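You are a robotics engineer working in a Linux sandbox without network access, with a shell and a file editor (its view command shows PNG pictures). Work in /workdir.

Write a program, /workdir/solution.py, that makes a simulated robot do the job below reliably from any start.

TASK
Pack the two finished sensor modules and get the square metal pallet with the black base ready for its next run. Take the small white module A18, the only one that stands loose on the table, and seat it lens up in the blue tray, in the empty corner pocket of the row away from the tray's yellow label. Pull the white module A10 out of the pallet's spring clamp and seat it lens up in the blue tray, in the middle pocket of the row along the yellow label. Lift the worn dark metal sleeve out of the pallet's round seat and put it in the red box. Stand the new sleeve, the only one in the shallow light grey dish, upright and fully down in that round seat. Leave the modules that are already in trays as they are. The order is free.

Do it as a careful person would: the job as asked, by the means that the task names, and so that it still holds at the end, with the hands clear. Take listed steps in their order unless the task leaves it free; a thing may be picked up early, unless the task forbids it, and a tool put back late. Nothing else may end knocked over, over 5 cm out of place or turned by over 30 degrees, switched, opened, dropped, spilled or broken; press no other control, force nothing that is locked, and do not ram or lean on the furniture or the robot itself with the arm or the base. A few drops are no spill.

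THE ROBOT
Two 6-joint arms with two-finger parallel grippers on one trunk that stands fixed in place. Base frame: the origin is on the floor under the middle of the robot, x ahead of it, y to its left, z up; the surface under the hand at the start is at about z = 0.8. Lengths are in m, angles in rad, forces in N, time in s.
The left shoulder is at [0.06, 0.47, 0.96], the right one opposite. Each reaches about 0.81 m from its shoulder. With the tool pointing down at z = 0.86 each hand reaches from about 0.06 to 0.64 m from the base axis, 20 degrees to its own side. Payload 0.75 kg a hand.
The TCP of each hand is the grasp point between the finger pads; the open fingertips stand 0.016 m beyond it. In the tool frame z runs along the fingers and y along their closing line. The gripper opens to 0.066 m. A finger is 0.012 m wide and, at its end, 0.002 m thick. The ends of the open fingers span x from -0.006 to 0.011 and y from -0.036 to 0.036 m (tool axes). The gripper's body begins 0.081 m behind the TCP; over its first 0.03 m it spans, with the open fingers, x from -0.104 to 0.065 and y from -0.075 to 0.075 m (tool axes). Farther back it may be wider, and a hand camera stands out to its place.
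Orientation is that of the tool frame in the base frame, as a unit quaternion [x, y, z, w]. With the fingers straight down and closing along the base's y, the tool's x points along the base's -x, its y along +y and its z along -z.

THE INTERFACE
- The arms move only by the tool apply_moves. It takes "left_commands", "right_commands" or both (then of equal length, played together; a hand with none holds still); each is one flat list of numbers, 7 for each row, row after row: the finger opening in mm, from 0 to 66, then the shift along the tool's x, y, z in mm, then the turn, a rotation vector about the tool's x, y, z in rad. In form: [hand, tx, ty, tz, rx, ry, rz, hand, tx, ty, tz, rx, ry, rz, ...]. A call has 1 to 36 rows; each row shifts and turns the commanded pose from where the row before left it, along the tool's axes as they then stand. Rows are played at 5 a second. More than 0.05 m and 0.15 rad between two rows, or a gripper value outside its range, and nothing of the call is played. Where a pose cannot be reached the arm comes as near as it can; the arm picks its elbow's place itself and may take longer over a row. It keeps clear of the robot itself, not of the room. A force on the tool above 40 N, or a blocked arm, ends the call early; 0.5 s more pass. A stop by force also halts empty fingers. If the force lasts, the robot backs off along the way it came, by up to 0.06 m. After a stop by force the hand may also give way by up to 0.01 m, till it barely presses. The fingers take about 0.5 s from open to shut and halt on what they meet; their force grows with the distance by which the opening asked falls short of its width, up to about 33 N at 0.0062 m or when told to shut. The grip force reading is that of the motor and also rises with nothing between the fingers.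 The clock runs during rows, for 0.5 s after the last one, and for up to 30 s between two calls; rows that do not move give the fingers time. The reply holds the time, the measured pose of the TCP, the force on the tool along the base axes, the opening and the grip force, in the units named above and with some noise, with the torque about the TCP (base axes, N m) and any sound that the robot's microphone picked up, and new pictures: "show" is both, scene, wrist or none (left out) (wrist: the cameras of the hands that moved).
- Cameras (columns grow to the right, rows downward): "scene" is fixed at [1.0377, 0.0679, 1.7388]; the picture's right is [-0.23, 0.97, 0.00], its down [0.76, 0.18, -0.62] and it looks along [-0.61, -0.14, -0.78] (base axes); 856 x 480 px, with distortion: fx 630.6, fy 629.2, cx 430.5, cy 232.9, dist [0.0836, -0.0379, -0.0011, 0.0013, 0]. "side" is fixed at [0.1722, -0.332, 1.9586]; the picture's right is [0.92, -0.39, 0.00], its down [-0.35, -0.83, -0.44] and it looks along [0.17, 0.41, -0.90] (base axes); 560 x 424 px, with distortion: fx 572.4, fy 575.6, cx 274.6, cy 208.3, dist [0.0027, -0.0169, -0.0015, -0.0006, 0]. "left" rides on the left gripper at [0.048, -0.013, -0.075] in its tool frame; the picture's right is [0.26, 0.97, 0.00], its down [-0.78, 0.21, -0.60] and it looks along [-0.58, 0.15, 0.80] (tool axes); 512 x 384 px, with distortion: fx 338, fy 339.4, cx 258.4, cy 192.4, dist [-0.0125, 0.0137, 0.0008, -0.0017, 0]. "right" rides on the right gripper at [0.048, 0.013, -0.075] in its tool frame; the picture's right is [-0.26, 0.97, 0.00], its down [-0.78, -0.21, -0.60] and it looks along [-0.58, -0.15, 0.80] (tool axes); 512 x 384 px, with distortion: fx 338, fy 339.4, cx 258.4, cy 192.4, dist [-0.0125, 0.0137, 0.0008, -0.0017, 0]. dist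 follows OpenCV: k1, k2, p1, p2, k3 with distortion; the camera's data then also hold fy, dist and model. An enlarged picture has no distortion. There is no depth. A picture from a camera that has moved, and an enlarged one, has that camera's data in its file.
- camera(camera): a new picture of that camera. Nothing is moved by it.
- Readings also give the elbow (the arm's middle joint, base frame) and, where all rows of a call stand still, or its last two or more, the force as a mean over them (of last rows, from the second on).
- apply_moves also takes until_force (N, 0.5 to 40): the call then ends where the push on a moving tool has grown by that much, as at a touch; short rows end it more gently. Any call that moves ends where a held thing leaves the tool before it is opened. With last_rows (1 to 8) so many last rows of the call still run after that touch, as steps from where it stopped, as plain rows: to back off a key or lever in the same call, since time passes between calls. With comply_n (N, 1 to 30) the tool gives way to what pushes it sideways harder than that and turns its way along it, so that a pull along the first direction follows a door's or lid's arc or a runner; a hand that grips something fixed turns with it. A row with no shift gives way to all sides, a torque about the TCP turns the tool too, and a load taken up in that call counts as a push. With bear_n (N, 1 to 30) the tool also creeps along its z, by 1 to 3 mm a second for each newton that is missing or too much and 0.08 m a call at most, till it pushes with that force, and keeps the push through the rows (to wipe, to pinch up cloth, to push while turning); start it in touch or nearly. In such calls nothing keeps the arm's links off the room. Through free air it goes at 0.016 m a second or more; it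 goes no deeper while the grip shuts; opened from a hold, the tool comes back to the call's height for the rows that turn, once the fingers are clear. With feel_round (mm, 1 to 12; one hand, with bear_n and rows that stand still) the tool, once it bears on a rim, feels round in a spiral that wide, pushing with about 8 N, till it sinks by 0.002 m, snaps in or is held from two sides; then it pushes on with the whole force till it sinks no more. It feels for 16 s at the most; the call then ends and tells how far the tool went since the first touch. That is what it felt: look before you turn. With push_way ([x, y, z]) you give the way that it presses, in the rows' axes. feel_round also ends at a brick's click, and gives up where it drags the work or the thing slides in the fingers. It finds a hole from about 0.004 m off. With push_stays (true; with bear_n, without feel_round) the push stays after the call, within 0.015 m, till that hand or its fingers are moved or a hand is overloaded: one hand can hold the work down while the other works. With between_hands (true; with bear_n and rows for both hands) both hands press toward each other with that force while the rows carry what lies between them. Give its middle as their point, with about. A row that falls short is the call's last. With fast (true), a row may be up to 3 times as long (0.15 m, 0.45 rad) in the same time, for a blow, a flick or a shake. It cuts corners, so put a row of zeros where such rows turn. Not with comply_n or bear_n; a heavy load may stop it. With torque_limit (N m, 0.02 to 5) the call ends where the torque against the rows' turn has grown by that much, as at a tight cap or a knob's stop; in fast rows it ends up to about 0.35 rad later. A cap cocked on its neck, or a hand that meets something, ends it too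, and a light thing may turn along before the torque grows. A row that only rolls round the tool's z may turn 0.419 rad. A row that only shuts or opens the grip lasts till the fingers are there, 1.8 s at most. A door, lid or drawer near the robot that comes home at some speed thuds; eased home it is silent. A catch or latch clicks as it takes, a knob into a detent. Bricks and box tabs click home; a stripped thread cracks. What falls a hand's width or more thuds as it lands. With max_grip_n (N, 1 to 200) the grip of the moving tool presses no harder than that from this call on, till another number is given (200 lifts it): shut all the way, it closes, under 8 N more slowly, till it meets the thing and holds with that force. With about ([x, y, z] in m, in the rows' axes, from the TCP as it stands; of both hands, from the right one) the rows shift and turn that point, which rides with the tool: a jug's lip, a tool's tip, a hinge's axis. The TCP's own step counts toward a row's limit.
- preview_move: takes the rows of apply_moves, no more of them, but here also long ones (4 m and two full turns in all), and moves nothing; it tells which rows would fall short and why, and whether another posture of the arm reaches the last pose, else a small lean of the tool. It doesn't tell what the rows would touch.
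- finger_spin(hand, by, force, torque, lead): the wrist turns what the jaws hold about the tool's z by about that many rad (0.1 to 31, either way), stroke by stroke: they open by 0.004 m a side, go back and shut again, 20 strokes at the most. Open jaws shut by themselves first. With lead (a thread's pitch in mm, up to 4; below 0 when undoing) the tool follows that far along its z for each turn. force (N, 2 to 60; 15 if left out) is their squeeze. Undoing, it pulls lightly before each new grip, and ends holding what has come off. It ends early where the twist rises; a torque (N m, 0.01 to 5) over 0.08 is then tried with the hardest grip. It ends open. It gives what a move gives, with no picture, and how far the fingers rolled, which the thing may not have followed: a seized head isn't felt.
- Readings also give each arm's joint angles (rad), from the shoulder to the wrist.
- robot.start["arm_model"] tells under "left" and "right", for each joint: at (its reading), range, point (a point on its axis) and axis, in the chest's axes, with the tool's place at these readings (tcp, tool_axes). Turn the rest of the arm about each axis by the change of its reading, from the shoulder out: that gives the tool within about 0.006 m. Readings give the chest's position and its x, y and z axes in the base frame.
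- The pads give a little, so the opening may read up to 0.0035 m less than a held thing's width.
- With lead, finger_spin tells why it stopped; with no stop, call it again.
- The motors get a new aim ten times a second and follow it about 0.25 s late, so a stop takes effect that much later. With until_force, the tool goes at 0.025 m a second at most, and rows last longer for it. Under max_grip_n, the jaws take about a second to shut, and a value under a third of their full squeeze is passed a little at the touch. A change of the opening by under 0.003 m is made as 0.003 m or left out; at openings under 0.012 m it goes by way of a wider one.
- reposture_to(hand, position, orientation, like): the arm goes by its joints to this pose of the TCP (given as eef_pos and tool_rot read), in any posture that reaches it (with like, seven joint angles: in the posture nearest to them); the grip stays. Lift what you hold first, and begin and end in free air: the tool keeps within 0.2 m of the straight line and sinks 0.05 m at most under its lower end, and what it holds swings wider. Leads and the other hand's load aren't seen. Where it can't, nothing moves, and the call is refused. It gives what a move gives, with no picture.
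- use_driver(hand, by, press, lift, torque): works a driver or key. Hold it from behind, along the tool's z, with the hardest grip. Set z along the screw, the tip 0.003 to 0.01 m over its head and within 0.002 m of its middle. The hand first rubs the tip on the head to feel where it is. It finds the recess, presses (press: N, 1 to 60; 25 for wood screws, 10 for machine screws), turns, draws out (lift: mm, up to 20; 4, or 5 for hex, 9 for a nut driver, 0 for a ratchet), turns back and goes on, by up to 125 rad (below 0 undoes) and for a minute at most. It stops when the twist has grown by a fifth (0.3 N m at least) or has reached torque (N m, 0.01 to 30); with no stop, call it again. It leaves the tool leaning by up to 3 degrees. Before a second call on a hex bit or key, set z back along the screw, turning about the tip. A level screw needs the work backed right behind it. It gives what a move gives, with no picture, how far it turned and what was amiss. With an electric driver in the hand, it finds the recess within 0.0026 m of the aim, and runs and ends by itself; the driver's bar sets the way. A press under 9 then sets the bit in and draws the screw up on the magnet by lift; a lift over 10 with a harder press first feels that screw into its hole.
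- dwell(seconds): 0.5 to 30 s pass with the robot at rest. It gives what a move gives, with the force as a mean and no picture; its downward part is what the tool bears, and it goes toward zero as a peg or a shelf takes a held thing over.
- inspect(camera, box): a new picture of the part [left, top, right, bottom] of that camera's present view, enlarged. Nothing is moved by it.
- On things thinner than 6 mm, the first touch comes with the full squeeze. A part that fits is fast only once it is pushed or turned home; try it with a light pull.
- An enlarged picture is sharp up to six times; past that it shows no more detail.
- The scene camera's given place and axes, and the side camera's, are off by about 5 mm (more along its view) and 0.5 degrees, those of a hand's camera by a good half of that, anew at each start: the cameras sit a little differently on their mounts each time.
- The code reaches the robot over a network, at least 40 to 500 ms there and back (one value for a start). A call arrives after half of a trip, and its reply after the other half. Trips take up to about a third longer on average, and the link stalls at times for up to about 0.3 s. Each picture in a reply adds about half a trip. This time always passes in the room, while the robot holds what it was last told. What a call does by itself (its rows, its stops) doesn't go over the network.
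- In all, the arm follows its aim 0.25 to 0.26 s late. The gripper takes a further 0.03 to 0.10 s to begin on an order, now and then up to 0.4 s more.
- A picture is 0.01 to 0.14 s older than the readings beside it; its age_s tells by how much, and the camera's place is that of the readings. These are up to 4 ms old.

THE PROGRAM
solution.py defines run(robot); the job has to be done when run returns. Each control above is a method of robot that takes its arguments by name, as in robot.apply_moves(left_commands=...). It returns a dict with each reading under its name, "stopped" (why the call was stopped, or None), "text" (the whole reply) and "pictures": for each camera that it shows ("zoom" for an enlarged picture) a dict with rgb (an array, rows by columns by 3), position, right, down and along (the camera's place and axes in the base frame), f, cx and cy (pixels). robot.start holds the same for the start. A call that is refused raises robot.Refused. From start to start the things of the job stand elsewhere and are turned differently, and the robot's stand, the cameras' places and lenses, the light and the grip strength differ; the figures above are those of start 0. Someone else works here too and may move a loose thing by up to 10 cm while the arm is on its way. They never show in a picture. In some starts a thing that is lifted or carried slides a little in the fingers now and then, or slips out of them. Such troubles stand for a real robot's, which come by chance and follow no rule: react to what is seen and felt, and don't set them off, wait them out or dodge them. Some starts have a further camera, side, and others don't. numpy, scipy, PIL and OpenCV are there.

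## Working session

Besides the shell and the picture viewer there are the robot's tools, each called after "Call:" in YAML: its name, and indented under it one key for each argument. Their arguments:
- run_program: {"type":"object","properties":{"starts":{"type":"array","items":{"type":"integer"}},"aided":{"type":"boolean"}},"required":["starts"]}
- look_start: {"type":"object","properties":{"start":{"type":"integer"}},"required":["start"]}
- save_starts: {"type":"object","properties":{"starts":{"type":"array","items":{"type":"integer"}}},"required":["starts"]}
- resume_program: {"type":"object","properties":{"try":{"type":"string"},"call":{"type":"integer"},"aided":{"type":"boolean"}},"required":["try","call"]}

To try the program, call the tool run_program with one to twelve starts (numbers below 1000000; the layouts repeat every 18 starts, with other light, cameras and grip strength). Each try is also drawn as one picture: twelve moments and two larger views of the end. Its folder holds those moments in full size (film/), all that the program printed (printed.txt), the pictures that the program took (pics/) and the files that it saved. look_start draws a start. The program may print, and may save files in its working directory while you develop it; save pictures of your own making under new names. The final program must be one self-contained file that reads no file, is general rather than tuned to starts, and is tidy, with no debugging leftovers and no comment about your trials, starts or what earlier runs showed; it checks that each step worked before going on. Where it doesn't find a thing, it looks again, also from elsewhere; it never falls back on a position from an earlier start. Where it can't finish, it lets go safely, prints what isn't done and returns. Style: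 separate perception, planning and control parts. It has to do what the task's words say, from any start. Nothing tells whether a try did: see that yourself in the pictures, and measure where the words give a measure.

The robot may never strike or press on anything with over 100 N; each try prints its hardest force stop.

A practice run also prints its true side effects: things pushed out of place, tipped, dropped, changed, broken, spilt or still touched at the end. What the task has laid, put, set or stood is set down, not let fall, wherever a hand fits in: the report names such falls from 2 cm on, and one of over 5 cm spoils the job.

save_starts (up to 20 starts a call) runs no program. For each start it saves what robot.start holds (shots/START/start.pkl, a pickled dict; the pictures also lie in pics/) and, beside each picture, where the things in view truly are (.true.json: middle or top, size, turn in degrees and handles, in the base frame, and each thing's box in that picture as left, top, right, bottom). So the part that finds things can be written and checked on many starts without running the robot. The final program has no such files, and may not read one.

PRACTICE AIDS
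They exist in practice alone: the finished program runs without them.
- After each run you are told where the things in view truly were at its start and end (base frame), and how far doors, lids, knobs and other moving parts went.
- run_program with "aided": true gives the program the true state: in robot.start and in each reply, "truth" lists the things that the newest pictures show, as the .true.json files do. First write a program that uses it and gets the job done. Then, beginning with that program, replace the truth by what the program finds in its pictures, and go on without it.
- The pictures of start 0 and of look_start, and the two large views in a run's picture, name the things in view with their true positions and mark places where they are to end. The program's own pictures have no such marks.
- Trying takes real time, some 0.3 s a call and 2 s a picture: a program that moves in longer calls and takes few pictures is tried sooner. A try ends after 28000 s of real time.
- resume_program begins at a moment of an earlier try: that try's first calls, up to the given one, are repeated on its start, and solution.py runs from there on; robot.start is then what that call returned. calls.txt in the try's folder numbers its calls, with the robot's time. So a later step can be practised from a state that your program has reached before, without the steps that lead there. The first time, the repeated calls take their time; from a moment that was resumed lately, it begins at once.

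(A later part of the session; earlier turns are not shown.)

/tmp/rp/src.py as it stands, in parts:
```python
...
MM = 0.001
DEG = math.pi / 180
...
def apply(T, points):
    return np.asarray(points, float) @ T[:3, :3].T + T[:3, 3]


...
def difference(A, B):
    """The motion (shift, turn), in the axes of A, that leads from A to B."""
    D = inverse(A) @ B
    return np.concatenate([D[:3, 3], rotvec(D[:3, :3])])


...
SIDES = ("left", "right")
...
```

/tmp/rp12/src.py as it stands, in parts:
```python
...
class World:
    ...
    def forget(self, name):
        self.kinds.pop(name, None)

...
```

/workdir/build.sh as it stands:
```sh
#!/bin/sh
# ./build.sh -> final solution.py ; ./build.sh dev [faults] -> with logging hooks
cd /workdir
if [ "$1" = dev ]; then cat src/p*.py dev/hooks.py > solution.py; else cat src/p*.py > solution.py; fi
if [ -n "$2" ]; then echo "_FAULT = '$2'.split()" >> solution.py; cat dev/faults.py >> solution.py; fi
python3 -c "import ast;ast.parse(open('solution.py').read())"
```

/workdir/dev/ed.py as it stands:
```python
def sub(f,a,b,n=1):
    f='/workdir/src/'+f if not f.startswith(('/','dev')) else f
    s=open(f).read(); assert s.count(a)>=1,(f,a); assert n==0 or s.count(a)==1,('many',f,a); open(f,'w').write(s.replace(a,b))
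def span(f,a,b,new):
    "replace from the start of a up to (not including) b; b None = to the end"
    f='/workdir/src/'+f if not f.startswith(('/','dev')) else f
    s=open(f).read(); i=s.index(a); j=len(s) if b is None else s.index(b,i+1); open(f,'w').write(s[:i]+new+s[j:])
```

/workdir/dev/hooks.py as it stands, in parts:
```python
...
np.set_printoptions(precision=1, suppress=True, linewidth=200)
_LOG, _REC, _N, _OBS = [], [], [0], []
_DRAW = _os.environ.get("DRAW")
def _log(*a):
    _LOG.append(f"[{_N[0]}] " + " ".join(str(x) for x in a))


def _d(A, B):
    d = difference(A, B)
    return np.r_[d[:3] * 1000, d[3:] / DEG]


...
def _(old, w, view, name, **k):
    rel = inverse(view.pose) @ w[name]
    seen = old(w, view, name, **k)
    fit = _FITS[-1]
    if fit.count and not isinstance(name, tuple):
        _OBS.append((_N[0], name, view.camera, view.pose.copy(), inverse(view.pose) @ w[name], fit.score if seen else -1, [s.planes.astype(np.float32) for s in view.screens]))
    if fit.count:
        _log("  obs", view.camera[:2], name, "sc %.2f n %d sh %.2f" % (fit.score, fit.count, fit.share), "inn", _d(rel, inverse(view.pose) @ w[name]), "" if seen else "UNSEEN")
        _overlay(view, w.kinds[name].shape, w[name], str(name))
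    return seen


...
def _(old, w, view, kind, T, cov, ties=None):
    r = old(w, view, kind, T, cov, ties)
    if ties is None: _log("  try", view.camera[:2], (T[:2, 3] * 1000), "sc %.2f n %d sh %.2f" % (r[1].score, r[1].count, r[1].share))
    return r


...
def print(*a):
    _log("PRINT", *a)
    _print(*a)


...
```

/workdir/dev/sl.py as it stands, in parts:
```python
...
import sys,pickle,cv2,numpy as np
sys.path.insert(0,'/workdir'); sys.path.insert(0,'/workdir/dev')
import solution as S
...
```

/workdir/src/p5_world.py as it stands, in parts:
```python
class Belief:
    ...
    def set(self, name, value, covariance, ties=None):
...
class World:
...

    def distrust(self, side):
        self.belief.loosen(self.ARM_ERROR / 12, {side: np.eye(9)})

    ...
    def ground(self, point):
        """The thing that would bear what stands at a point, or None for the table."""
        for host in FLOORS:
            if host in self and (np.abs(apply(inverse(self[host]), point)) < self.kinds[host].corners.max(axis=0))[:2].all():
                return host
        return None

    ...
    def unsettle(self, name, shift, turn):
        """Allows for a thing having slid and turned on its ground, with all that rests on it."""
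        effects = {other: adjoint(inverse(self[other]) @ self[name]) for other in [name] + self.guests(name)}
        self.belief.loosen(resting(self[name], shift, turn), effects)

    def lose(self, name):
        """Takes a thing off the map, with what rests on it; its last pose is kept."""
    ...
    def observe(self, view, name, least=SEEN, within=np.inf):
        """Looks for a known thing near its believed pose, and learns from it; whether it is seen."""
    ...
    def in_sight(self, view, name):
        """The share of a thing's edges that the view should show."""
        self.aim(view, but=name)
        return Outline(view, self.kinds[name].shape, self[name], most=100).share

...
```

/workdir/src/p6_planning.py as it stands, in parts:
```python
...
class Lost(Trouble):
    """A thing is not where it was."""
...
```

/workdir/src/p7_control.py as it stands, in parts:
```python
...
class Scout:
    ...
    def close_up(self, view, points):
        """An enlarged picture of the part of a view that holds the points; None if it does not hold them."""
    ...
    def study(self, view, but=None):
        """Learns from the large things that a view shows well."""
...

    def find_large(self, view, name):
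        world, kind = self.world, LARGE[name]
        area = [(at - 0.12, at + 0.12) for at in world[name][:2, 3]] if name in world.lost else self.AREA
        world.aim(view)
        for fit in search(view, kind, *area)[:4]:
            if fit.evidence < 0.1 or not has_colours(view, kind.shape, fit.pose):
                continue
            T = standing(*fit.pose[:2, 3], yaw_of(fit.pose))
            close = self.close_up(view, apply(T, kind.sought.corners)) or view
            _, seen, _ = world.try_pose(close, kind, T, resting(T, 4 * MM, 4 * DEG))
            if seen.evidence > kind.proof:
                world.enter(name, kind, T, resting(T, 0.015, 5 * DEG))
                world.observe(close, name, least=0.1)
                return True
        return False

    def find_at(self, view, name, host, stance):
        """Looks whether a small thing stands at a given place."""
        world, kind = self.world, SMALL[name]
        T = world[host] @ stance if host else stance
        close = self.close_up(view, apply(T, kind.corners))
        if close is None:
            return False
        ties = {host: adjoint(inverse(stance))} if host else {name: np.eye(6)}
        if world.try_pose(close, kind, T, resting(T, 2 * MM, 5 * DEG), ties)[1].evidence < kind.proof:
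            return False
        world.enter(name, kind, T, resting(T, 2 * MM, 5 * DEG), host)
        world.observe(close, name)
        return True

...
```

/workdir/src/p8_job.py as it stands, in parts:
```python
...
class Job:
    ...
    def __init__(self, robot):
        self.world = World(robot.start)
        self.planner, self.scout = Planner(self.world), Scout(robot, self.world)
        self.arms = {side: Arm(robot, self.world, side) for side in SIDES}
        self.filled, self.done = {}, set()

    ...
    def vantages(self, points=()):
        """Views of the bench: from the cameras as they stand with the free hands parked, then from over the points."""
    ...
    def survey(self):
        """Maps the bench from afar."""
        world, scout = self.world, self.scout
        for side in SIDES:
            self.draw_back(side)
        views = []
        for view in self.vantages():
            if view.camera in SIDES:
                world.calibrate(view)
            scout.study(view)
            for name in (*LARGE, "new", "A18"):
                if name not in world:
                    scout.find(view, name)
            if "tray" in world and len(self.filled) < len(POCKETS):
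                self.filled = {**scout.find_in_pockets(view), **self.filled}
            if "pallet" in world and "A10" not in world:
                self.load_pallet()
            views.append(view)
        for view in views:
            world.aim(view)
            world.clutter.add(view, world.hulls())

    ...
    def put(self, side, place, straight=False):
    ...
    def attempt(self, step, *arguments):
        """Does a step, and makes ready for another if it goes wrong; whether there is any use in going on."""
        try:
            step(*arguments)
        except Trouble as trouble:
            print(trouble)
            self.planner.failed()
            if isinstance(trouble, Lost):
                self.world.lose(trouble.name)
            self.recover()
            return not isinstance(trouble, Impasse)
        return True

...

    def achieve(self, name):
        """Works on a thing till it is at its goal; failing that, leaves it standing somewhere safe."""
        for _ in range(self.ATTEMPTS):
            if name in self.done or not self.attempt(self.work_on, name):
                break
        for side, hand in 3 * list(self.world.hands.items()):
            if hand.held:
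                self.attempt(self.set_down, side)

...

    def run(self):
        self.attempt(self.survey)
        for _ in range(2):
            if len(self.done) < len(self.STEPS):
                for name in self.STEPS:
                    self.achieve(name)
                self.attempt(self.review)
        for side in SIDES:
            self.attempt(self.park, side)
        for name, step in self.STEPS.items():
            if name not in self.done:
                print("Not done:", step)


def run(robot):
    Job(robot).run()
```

Call:
run_program:
  starts: [64,65,66,67]
  aided: true

```text
start 64: the program ran to its end; ended at 1815 s after 471 calls; force stops 0; side effects: none; picture: runs/018_start64/film.png
truly, at the start (base frame, m): sensor module middle [0.564, 0.072, 0.814], turned 140.0 degrees; blue module tray back right pocket top [0.441, -0.124, 0.805], turned -90.0 degrees; sensor module middle [0.374, 0.126, 0.872], turned -90.0 degrees; blue module tray front middle pocket top [0.387, -0.07, 0.805], turned -90.0 degrees; worn lens sleeve middle [0.425, 0.142, 0.858], turned -90.0 degrees; red reject box middle [0.312, 0.386, 0.817], turned 145.0 degrees; lens sleeve middle [0.599, 0.185, 0.815], turned -90.0 degrees; round pallet seat top [0.425, 0.142, 0.847], turned -90.0 degrees; blue module tray middle [0.414, -0.07, 0.807], turned -90.0 degrees; sensor module middle [0.441, -0.016, 0.819], turned -90.0 degrees; nest jaw middle [0.384, 0.095, 0.852], slid to 0.0004 (shut 0.0, open 0.006); pressure knob middle [0.535, 0.37, 0.866], turned to 0.0 degrees (shut -90.0, open 45.0); workpiece pallet middle [0.404, 0.13, 0.835], turned -90.0 degrees; air valve lever middle [0.535, 0.471, 0.865], turned to 0.0 degrees (shut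 0.0, open 90.0); sleeve dish middle [0.599, 0.185, 0.808], turned -86.0 degrees; sensor module middle [0.601, -0.269, 0.819], turned -89.0 degrees
truly, at the end (base frame, m): sensor module middle [0.44, -0.125, 0.819], turned -90.0 degrees; blue module tray back right pocket top [0.441, -0.124, 0.805], turned -90.0 degrees; sensor module middle [0.387, -0.07, 0.819], turned -90.0 degrees; blue module tray front middle pocket top [0.387, -0.07, 0.805], turned -90.0 degrees; worn lens sleeve middle [0.309, 0.384, 0.815], turned -77.0 degrees; red reject box middle [0.312, 0.386, 0.817], turned 145.0 degrees; lens sleeve middle [0.599, 0.185, 0.815], turned -90.0 degrees; round pallet seat top [0.425, 0.142, 0.847], turned -90.0 degrees; trim dial middle [0.5, -0.468, 0.849], turned to 0.0 degrees (shut -90.0, open 90.0); pressure knob middle [0.535, 0.37, 0.866], turned to 0.0 degrees (shut -90.0, open 45.0); store button middle [0.492, -0.522, 0.843], slid to -0.0 (shut 0.0, open 0.003); test button middle [0.492, -0.555, 0.843], slid to -0.0 (shut 0.0, open 0.003); workpiece pallet middle [0.404, 0.13, 0.835], turned -90.0 degrees; nest jaw middle [0.384, 0.095, 0.852], slid to -0.0 (shut 0.0, open 0.006); return button middle [0.494, -0.652, 0.855], slid to -0.0 (shut 0.0, open 0.003); tester hood middle [0.618, -0.505, 0.868], turned to -0.0 degrees (shut 0.0, open 105.0)
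truly, parts that move: nest jaw slides from 0 (shut) to 6 (open) mm: 0.4 at the start, -0 to 0.6 on the way, -0 at the end; pressure knob turns from -90 (shut) to 45 (open) degrees: 0 at the start, 0 to 0 on the way, 0 at the end; air valve lever turns from 0 (shut) to 90 (open) degrees: 0 at the start, 0 to 0 on the way, 0 at the end; alcohol dispenser dish slides from 0 (shut) to 5 (open) mm: -0 at the start, -0 to -0 on the way, -0 at the end; trim dial turns from -90 (shut) to 90 (open) degrees: 0 at the start, 0 to 0 on the way, 0 at the end; store button slides from 0 (shut) to 3 (open) mm: -0 at the start, -0 to -0 on the way, -0 at the end; test button slides from 0 (shut) to 3 (open) mm: -0 at the start, -0 to -0 on the way, -0 at the end; return button slides from 0 (shut) to 3 (open) mm: -0 at the start, -0 to -0 on the way, -0 at the end
box is not where it was
tray is not where it was
A18 is not where it was
new is not where it was
new is not where it was
new is not where it was
new is not where it was
new is not where it was
new is not where it was
new is not where it was
new is not where it was
new is not where it was
new is not where it was
new is not where it was
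new is not where it was
new is not where it was
new is not where it was
new is not where it was
new is not where it was
new is not where it was
new is not where it was
new is not where it was
new is not where it was
new is not where it was
new is not where it was
new is not where it was
new is not where it was
new is not where it was
new is not where it was
new is not where it was
new is not where it was
new is not where it was
new is not where it was
new is not where it was
new is not where it was
new is not where it was
new is not where it was
new is not where it was
new is not where it was
new is not where it was
new is not where it was
new is not where it was
new is not where it was
Not done: the new sleeve in the round seat

start 65: the program ran to its end; ended at 369 s after 112 calls; force stops 0; side effects: none; picture: runs/018_start65/film.png
truly, at the start (base frame, m): sensor module middle [0.657, -0.156, 0.814], turned -63.0 degrees; blue module tray back right pocket top [0.436, -0.324, 0.805], turned -90.0 degrees; sensor module middle [0.369, -0.074, 0.872], turned -90.0 degrees; blue module tray front middle pocket top [0.382, -0.27, 0.805], turned -90.0 degrees; worn lens sleeve middle [0.42, -0.058, 0.858], turned -90.0 degrees; red reject box middle [0.458, 0.133, 0.817], turned -34.0 degrees; lens sleeve middle [0.594, -0.015, 0.815], turned -90.0 degrees; round pallet seat top [0.42, -0.058, 0.847], turned -90.0 degrees; workpiece pallet middle [0.399, -0.07, 0.835], turned -90.0 degrees; nest jaw middle [0.379, -0.105, 0.852], slid to 0.0004 (shut 0.0, open 0.006); pressure knob middle [0.585, 0.17, 0.866], turned to 0.0 degrees (shut -90.0, open 45.0); air valve lever middle [0.585, 0.271, 0.865], turned to 0.0 degrees (shut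 0.0, open 90.0); sleeve dish middle [0.594, -0.015, 0.808], turned -86.0 degrees; sensor module middle [0.436, -0.216, 0.819], turned -90.0 degrees; blue module tray middle [0.409, -0.27, 0.807], turned -90.0 degrees; alcohol dispenser dish middle [0.565, 0.4, 0.863], slid to -0.0 (shut 0.0, open 0.005)
truly, at the end (base frame, m): sensor module middle [0.437, -0.324, 0.819], turned -90.0 degrees; blue module tray back right pocket top [0.436, -0.324, 0.805], turned -90.0 degrees; sensor module middle [0.382, -0.27, 0.819], turned -90.0 degrees; blue module tray front middle pocket top [0.382, -0.27, 0.805], turned -90.0 degrees; worn lens sleeve middle [0.453, 0.132, 0.815], turned -65.0 degrees; red reject box middle [0.458, 0.133, 0.817], turned -34.0 degrees; lens sleeve middle [0.42, -0.057, 0.858], turned -29.0 degrees; round pallet seat top [0.42, -0.058, 0.847], turned -90.0 degrees; blue module tray middle [0.409, -0.27, 0.807], turned -90.0 degrees; sensor module middle [0.436, -0.216, 0.819], turned -90.0 degrees; alcohol dispenser dish middle [0.565, 0.4, 0.863], slid to -0.0 (shut 0.0, open 0.005); nest jaw middle [0.379, -0.105, 0.852], slid to -0.0 (shut 0.0, open 0.006); alcohol dispenser middle [0.565, 0.4, 0.827], turned -90.0 degrees; air valve lever middle [0.585, 0.271, 0.865], turned to 0.0 degrees (shut 0.0, open 90.0); foam cleaning sponge middle [0.56, 0.48, 0.813]; workpiece pallet middle [0.399, -0.07, 0.835], turned -90.0 degrees
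truly, parts that move: nest jaw slides from 0 (shut) to 6 (open) mm: 0.4 at the start, -0 to 0.6 on the way, -0 at the end; pressure knob turns from -90 (shut) to 45 (open) degrees: 0 at the start, 0 to 0 on the way, 0 at the end; air valve lever turns from 0 (shut) to 90 (open) degrees: 0 at the start, 0 to 0 on the way, 0 at the end; alcohol dispenser dish slides from 0 (shut) to 5 (open) mm: -0 at the start, -0 to -0 on the way, -0 at the end; parts scale tare button slides from 0 (shut) to 2 (open) mm: -0 at the start, -0 to -0 on the way, -0 at the end
box is not where it was
tray is not where it was
dish is not where it was

start 66: the program ran to its end; ended at 364 s after 114 calls; force stops 0; side effects: none; picture: runs/018_start66/film.png
truly, at the start (base frame, m): sensor module middle [0.411, 0.008, 0.814], turned 11.0 degrees; blue module tray back right pocket top [0.316, -0.124, 0.805], turned -90.0 degrees; sensor module middle [0.249, 0.126, 0.872], turned -90.0 degrees; blue module tray front middle pocket top [0.262, -0.07, 0.805], turned -90.0 degrees; worn lens sleeve middle [0.3, 0.142, 0.858], turned -90.0 degrees; red reject box middle [0.389, 0.359, 0.817], turned 4.0 degrees; lens sleeve middle [0.474, 0.185, 0.815], turned -90.0 degrees; round pallet seat top [0.3, 0.142, 0.847], turned -90.0 degrees; nest jaw middle [0.259, 0.095, 0.852], slid to 0.0004 (shut 0.0, open 0.006); sensor module middle [0.316, -0.016, 0.819], turned -90.0 degrees; blue module tray middle [0.289, -0.07, 0.807], turned -90.0 degrees; workpiece pallet middle [0.279, 0.13, 0.835], turned -90.0 degrees; pressure knob middle [0.535, 0.37, 0.866], turned to 0.0 degrees (shut -90.0, open 45.0); sleeve dish middle [0.474, 0.185, 0.808], turned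 -86.0 degrees; air valve lever middle [0.535, 0.471, 0.865], turned to 0.0 degrees (shut 0.0, open 90.0); sensor module middle [0.476, -0.269, 0.819], turned -88.0 degrees
truly, at the end (base frame, m): sensor module middle [0.316, -0.123, 0.819], turned -90.0 degrees; blue module tray back right pocket top [0.316, -0.124, 0.805], turned -90.0 degrees; sensor module middle [0.262, -0.07, 0.819], turned -90.0 degrees; blue module tray front middle pocket top [0.262, -0.07, 0.805], turned -90.0 degrees; worn lens sleeve middle [0.386, 0.357, 0.815], turned -56.0 degrees; red reject box middle [0.389, 0.359, 0.817], turned 4.0 degrees; lens sleeve middle [0.3, 0.141, 0.858], turned -88.0 degrees; round pallet seat top [0.3, 0.142, 0.847], turned -90.0 degrees; workpiece pallet middle [0.279, 0.13, 0.835], turned -90.0 degrees; pressure knob middle [0.535, 0.37, 0.866], turned to 0.0 degrees (shut -90.0, open 45.0); trim dial middle [0.5, -0.468, 0.849], turned to 0.0 degrees (shut -90.0, open 90.0); sensor module middle [0.478, -0.377, 0.819], turned -88.0 degrees; sensor module middle [0.477, -0.323, 0.819], turned -88.0 degrees; nest jaw middle [0.259, 0.095, 0.852], slid to -0.0 (shut 0.0, open 0.006); air valve lever middle [0.535, 0.471, 0.865], turned to 0.0 degrees (shut 0.0, open 90.0); sensor module middle [0.476, -0.269, 0.819], turned -88.0 degrees
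truly, parts that move: nest jaw slides from 0 (shut) to 6 (open) mm: 0.4 at the start, -0 to 0.6 on the way, -0 at the end; pressure knob turns from -90 (shut) to 45 (open) degrees: 0 at the start, 0 to 0 on the way, 0 at the end; air valve lever turns from 0 (shut) to 90 (open) degrees: 0 at the start, 0 to 0 on the way, 0 at the end; trim dial turns from -90 (shut) to 90 (open) degrees: 0 at the start, 0 to 0 on the way, 0 at the end; alcohol dispenser dish slides from 0 (shut) to 5 (open) mm: -0 at the start, -0 to -0 on the way, -0 at the end; store button slides from 0 (shut) to 3 (open) mm: -0 at the start, -0 to -0 on the way, -0 at the end
box is not where it was
tray is not where it was
dish is not where it was

start 67: the program ran to its end; ended at 427 s after 133 calls; force stops 0; side effects: none; picture: runs/018_start67/film.png
truly, at the start (base frame, m): sensor module middle [0.427, -0.081, 0.814], turned 25.0 degrees; blue module tray back right pocket top [0.351, -0.174, 0.805], turned -90.0 degrees; sensor module middle [0.284, 0.076, 0.872], turned -90.0 degrees; blue module tray front middle pocket top [0.297, -0.12, 0.805], turned -90.0 degrees; worn lens sleeve middle [0.335, 0.092, 0.858], turned -90.0 degrees; red reject box middle [0.347, 0.353, 0.817], turned -57.0 degrees; lens sleeve middle [0.509, 0.135, 0.815], turned -90.0 degrees; round pallet seat top [0.335, 0.092, 0.847], turned -90.0 degrees; sensor module middle [0.351, -0.066, 0.819], turned -90.0 degrees; nest jaw middle [0.294, 0.045, 0.852], slid to 0.0004 (shut 0.0, open 0.006); blue module tray middle [0.324, -0.12, 0.807], turned -90.0 degrees; workpiece pallet middle [0.314, 0.08, 0.835], turned -90.0 degrees; sleeve dish middle [0.509, 0.135, 0.808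], turned -86.0 degrees; sensor module middle [0.511, -0.319, 0.819], turned -88.0 degrees; sensor module middle [0.565, -0.317, 0.819], turned -88.0 degrees; pressure knob middle [0.585, 0.32, 0.866], turned to 0.0 degrees (shut -90.0, open 45.0)
truly, at the end (base frame, m): sensor module middle [0.352, -0.174, 0.819], turned 90.0 degrees; blue module tray back right pocket top [0.351, -0.174, 0.805], turned -90.0 degrees; sensor module middle [0.297, -0.12, 0.819], turned -90.0 degrees; blue module tray front middle pocket top [0.297, -0.12, 0.805], turned -90.0 degrees; worn lens sleeve middle [0.344, 0.351, 0.815], turned -86.0 degrees; red reject box middle [0.347, 0.353, 0.817], turned -57.0 degrees; lens sleeve middle [0.335, 0.091, 0.858], turned -89.0 degrees; round pallet seat top [0.335, 0.092, 0.847], turned -90.0 degrees; sensor module middle [0.512, -0.373, 0.819], turned -88.0 degrees; sensor module middle [0.511, -0.319, 0.819], turned -88.0 degrees; sensor module middle [0.513, -0.427, 0.819], turned -88.0 degrees; blue module tray middle [0.324, -0.12, 0.807], turned -90.0 degrees; workpiece pallet middle [0.314, 0.08, 0.835], turned -90.0 degrees; air valve lever middle [0.585, 0.421, 0.865], turned to 0.0 degrees (shut 0.0, open 90.0); pressure knob middle [0.585, 0.32, 0.866], turned to 0.0 degrees (shut -90.0, open 45.0); black module tray middle [0.539, -0.372, 0.807], turned -88.0 degrees
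truly, parts that move: nest jaw slides from 0 (shut) to 6 (open) mm: 0.4 at the start, -0 to 0.6 on the way, -0 at the end; pressure knob turns from -90 (shut) to 45 (open) degrees: 0 at the start, 0 to 0 on the way, 0 at the end; air valve lever turns from 0 (shut) to 90 (open) degrees: 0 at the start, 0 to 0 on the way, 0 at the end; alcohol dispenser dish slides from 0 (shut) to 5 (open) mm: -0 at the start, -0 to -0 on the way, -0 at the end
box is not where it was
tray is not where it was
dish is not where it was
A10 is not where it was
```

```bash
cd /workdir && n=$(grep -n "FAULT shove dish" runs/018_start64/log.txt | head -1 | cut -d: -f1); sed -n "$n,$((n+50))p" runs/018_start64/log.txt | grep -v "bend" | sed -E 's/ +/ /g; s/\[ /[/g; s/ \]/]/g' | cut -c1-150; grep SURVEY runs/018_start64/log.txt
```

```text
[129] FAULT shove dish
[129] PLAN new left w 15 tilt 0 r 0.0 to pallet [420.2 149.8 847.1] yaw 15
[130] move r t=448 rows 36 open 42.0 F [2.8 2.7 -1.7]
[131] move l t=450 rows 2 open 26.9 F [0.7 0.5 0.4]
[132] move l t=456 rows 28 open 26.9 F [-25.8 10.4 -5.3]
[132] obs le dish sc 0.34 n 152 sh 0.68 inn [-49.7 8.2 16.4 -2.4 2.5 -4.5] 
[132] obs le new sc 0.11 n 34 sh 0.30 inn [0. 0. 0. 0. 0. 0.] UNSEEN
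[133] move l t=460 rows 12 open 26.9 F [-7.1 2.9 -2.3]
[133] obs le dish sc 0.38 n 121 sh 0.54 inn [-3. -0.4 3.3 0.1 0. -0.1] 
[133] obs le new sc 0.13 n 73 sh 1.00 inn [0. 0. 0. 0. 0. 0.] UNSEEN
[133] obs le new sc 0.74 n 112 sh 1.00 inn [0. 0. 0. 0. 0. 0.] UNSEEN
[133] PRINT new is not where it was
[134] move l t=463 rows 11 open 26.9 F [-7.6 3.8 0.5]
[135] move l t=470 rows 31 open 26.9 F [5.6 -3.4 7.9]
[136] obs sc pallet sc 0.55 n 700 sh 1.00 inn [0.1 -0. 0.1 -0.1 -0.1 0.] 
[136] obs sc box sc 0.71 n 134 sh 1.00 inn [-0. -0.1 0.2 0.2 -0. 0.1] 
[136] obs sc post sc 0.56 n 414 sh 1.00 inn [-0.1 -0.3 -0.1 -0. -0. 0.] 
[136] obs sc tray sc 0.44 n 260 sh 0.98 inn [-0. -0. -0.1 0.2 0.1 -0.2] 
[136] obs sc dish sc -0.04 n 82 sh 0.55 inn [0. 0. 0. 0. 0. 0.] UNSEEN
[138] search scene r7 [('0.19', 554, 269), ('0.16', 568, 254), ('0.15', 545, 280)]
[139] search scene r7 [('0.75', 594, 191), ('0.21', 599, 202), ('0.14', 580, 195)]
[139] obs sc new sc 0.75 n 112 sh 1.00 inn [-0.5 -1. 0.1 0. -0. -0.] 
[139] PLAN new left w 15 tilt -15 r 0.0 to pallet [420.2 149.7 847.1] yaw 30
[140] move l t=474 rows 2 open 26.9 F [5.2 -2.5 4.5]
[140] doubt left new 15.2
[141] move l t=480 rows 25 open 26.9 F [-0.3 0.2 0.7]
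[141] obs le dish sc 0.54 n 166 sh 0.70 inn [-9.8 -8. -19. 3.1 0.8 -0.4] 
[141] doubt left new 2.6
[142] move l t=484 rows 13 open 26.9 F [3.8 -2. 1.6]
[142] obs le dish sc 0.70 n 122 sh 0.46 inn [-8.3 4. 7.3 1.8 -1.7 0.6] 
[142] obs le new sc -0.02 n 115 sh 1.00 inn [0. 0. 0. 0. 0. 0.] UNSEEN
[142] obs le new sc 0.03 n 115 sh 1.00 inn [0. 0. 0. 0. 0. 0.] UNSEEN
[142] PRINT new is not where it was
[143] move l t=487 rows 11 open 26.9 F [-8.7 4.1 -5.4]
[144] move l t=493 rows 27 open 26.9 F [8.3 -4.3 6.3]
[145] obs sc pallet sc 0.55 n 700 sh 1.00 inn [0.1 -0. 0.1 -0.1 -0.1 0.] 
[145] obs sc box sc 0.72 n 134 sh 1.00 inn [-0.1 -0.1 0.1 0.2 -0. 0.1] 
[145] obs sc post sc 0.56 n 414 sh 1.00 inn [-0. -0.2 -0.1 -0. 0. 0.] 
[145] obs sc tray sc 0.44 n 260 sh 0.98 inn [-0. -0.1 -0.1 0.1 0.1 -0.1] 
[145] obs sc dish sc 0.07 n 82 sh 0.54 inn [0. 0. 0. 0. 0. 0.] UNSEEN
[146] obs sc new sc 0.73 n 113 sh 1.00 inn [-0. 0. 0.1 0. -0. -0.] 
[146] PLAN new left w 15 tilt 20 r 0.0 to pallet [420.1 149.9 847.2] yaw -135
[15] SURVEY {'pallet': (400, 139, -1), 'tray': (408, -61, 0), 'box': (311, 394, 145), 'dish': (595, 193, 93), 'post': (488, -146, -1), 'new': (595, 193, -1), 'A18': (559, 80, 140), (1, 1): (435, -8, -90), 'A10': (370, 136, -91), 'worn': (421, 151, -1)} {(-1, -1): False, (-1, 0): False, (-1, 1): False, (1, -1): False, (1, 0): False, (1, 1): True}
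```

```bash
cd /workdir && python3 - <<'E'
import sys
sys.path.insert(0,'/workdir/dev')
from ed import *
sub('p7_control.py','''    def find_large(self, view, name):''','''    def misses(self, view, name, share):
        """Whether a close look does not show a thing, though that share of it should be in sight."""
        world = self.world
        close = self.close_up(view, apply(world[name], world.kinds[name].corners))
        world.unsettle(name, 0.5 * MM, 0.5 * DEG)
        return close is not None and world.in_sight(close, name) > share and not world.observe(close, name)

    def find_large(self, view, name):''')
sub('p7_control.py','''        close = self.close_up(view, apply(T, kind.corners))
        if close is None:
            return False
        ties =''','''        close = self.close_up(view, apply(T, kind.corners))
        if close is None or world.ground(T[:3, 3]) != host:
            return False
        ties =''')
sub('p5_world.py','''        for side in SIDES:
            self.belief.set(side, np.zeros(9), self.ARM_ERROR)
        for name, T''','''        for side in SIDES:
            self.forget(side)
        for name, T''')
sub('p5_world.py','''    def distrust(self, side):''','''    def forget(self, side):
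        self.belief.set(side, np.zeros(9), self.ARM_ERROR)

    def distrust(self, side):''')
span('p8_job.py','    def achieve(self, name):','    def run(self):','''    def reorient(self):
        """Forgets what was learned about the free arms, and checks the map against the view from afar."""
        world = self.world
        view = next(self.vantages())
        for side, hand in world.hands.items():
            if not hand.held:
                world.forget(side)
        for name in ("tray", "box", "dish"):
            if name in world and self.scout.misses(view, name, share=0.4):
                world.lose(name)

    def achieve(self, name):
        """Works on a thing till it is at its goal; failing that, leaves it standing somewhere safe."""
        before = self.setbacks
        for _ in range(self.ATTEMPTS):
            if self.setbacks >= before + 3:
                self.attempt(self.reorient)
                before = self.setbacks
            if name in self.done or not self.attempt(self.work_on, name):
                break
        for side, hand in 3 * list(self.world.hands.items()):
            if hand.held:
                self.attempt(self.set_down, side)

    def review(self):
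        """Looks once more, with the hands out of the way, whether the things are still where they were put."""
        view = next(self.vantages())
        self.scout.study(view)
        for name in sorted(self.done):
            if self.scout.misses(view, name, share=0.8):
                self.done.remove(name)
                raise Lost(name)

''')
sub('p8_job.py','self.filled, self.done = {}, set()','self.filled, self.done, self.setbacks = {}, set(), 0')
sub('p8_job.py','''            print(trouble)
''','''            print(trouble)
            self.setbacks += 1
''')
sub('dev/hooks.py','''"inn", _d(rel,''','''"sd %.1f chi %.0f" % _STAT[-1], "inn", _d(rel,''')
sub('dev/hooks.py','''    if ties is None: _log("  try"''','''    st = difference(r[0].pose, r[1].pose)
    _STAT[:] = [(1000 * math.sqrt(np.linalg.eigvalsh(r[0].covariance[:3, :3]).max()), st[:5] @ np.linalg.solve(r[0].covariance[:5, :5], st[:5]))]
    if ties is None: _log("  try"''')
sub('dev/hooks.py','_LOG, _REC, _N, _OBS = [], [], [0], []','_LOG, _REC, _N, _OBS, _STAT = [], [], [0], [], []')
E
./build.sh dev "shove"
```

```text
(no output)
```

Call:
run_program:
  starts: [64]
  aided: true

```text
start 64: the program ran to its end; ended at 550 s after 164 calls; force stops 0; side effects: none; picture: runs/019_start64/film.png
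truly, at the start (base frame, m): sensor module middle [0.564, 0.072, 0.814], turned 140.0 degrees; blue module tray back right pocket top [0.441, -0.124, 0.805], turned -90.0 degrees; sensor module middle [0.374, 0.126, 0.872], turned -90.0 degrees; blue module tray front middle pocket top [0.387, -0.07, 0.805], turned -90.0 degrees; worn lens sleeve middle [0.425, 0.142, 0.858], turned -90.0 degrees; red reject box middle [0.312, 0.386, 0.817], turned 145.0 degrees; lens sleeve middle [0.599, 0.185, 0.815], turned -90.0 degrees; round pallet seat top [0.425, 0.142, 0.847], turned -90.0 degrees; blue module tray middle [0.414, -0.07, 0.807], turned -90.0 degrees; sensor module middle [0.441, -0.016, 0.819], turned -90.0 degrees; nest jaw middle [0.384, 0.095, 0.852], slid to 0.0004 (shut 0.0, open 0.006); pressure knob middle [0.535, 0.37, 0.866], turned to 0.0 degrees (shut -90.0, open 45.0); workpiece pallet middle [0.404, 0.13, 0.835], turned -90.0 degrees; air valve lever middle [0.535, 0.471, 0.865], turned to 0.0 degrees (shut 0.0, open 90.0); sleeve dish middle [0.599, 0.185, 0.808], turned -86.0 degrees; sensor module middle [0.601, -0.269, 0.819], turned -89.0 degrees
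truly, at the end (base frame, m): sensor module middle [0.441, -0.126, 0.819], turned -90.0 degrees; blue module tray back right pocket top [0.442, -0.127, 0.805], turned -90.0 degrees; sensor module middle [0.388, -0.073, 0.819], turned -90.0 degrees; blue module tray front middle pocket top [0.388, -0.073, 0.805], turned -90.0 degrees; worn lens sleeve middle [0.309, 0.385, 0.815], turned -63.0 degrees; red reject box middle [0.312, 0.386, 0.817], turned 145.0 degrees; lens sleeve middle [0.424, 0.141, 0.858], turned -76.0 degrees; round pallet seat top [0.425, 0.142, 0.847], turned -90.0 degrees; trim dial middle [0.5, -0.468, 0.849], turned to 0.0 degrees (shut -90.0, open 90.0); pressure knob middle [0.535, 0.37, 0.866], turned to 0.0 degrees (shut -90.0, open 45.0); store button middle [0.492, -0.522, 0.843], slid to -0.0 (shut 0.0, open 0.003); test button middle [0.492, -0.555, 0.843], slid to -0.0 (shut 0.0, open 0.003); workpiece pallet middle [0.404, 0.13, 0.835], turned -90.0 degrees; nest jaw middle [0.384, 0.095, 0.852], slid to -0.0 (shut 0.0, open 0.006); return button middle [0.494, -0.652, 0.855], slid to -0.0 (shut 0.0, open 0.003); tester hood middle [0.618, -0.505, 0.868], turned to -0.0 degrees (shut 0.0, open 105.0)
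truly, parts that move: nest jaw slides from 0 (shut) to 6 (open) mm: 0.4 at the start, -0 to 0.6 on the way, -0 at the end; pressure knob turns from -90 (shut) to 45 (open) degrees: 0 at the start, 0 to 0 on the way, 0 at the end; air valve lever turns from 0 (shut) to 90 (open) degrees: 0 at the start, 0 to 0 on the way, 0 at the end; alcohol dispenser dish slides from 0 (shut) to 5 (open) mm: -0 at the start, -0 to -0 on the way, -0 at the end; trim dial turns from -90 (shut) to 90 (open) degrees: 0 at the start, 0 to 0 on the way, 0 at the end; store button slides from 0 (shut) to 3 (open) mm: -0 at the start, -0 to -0 on the way, -0 at the end; test button slides from 0 (shut) to 3 (open) mm: -0 at the start, -0 to -0 on the way, -0 at the end; return button slides from 0 (shut) to 3 (open) mm: -0 at the start, -0 to -0 on the way, -0 at the end
box is not where it was
tray is not where it was
new is not where it was
new is not where it was
new is not where it was
```

```bash
cd /workdir && ./build.sh dev "worn A10 A18 new"
```

```text
(no output)
```

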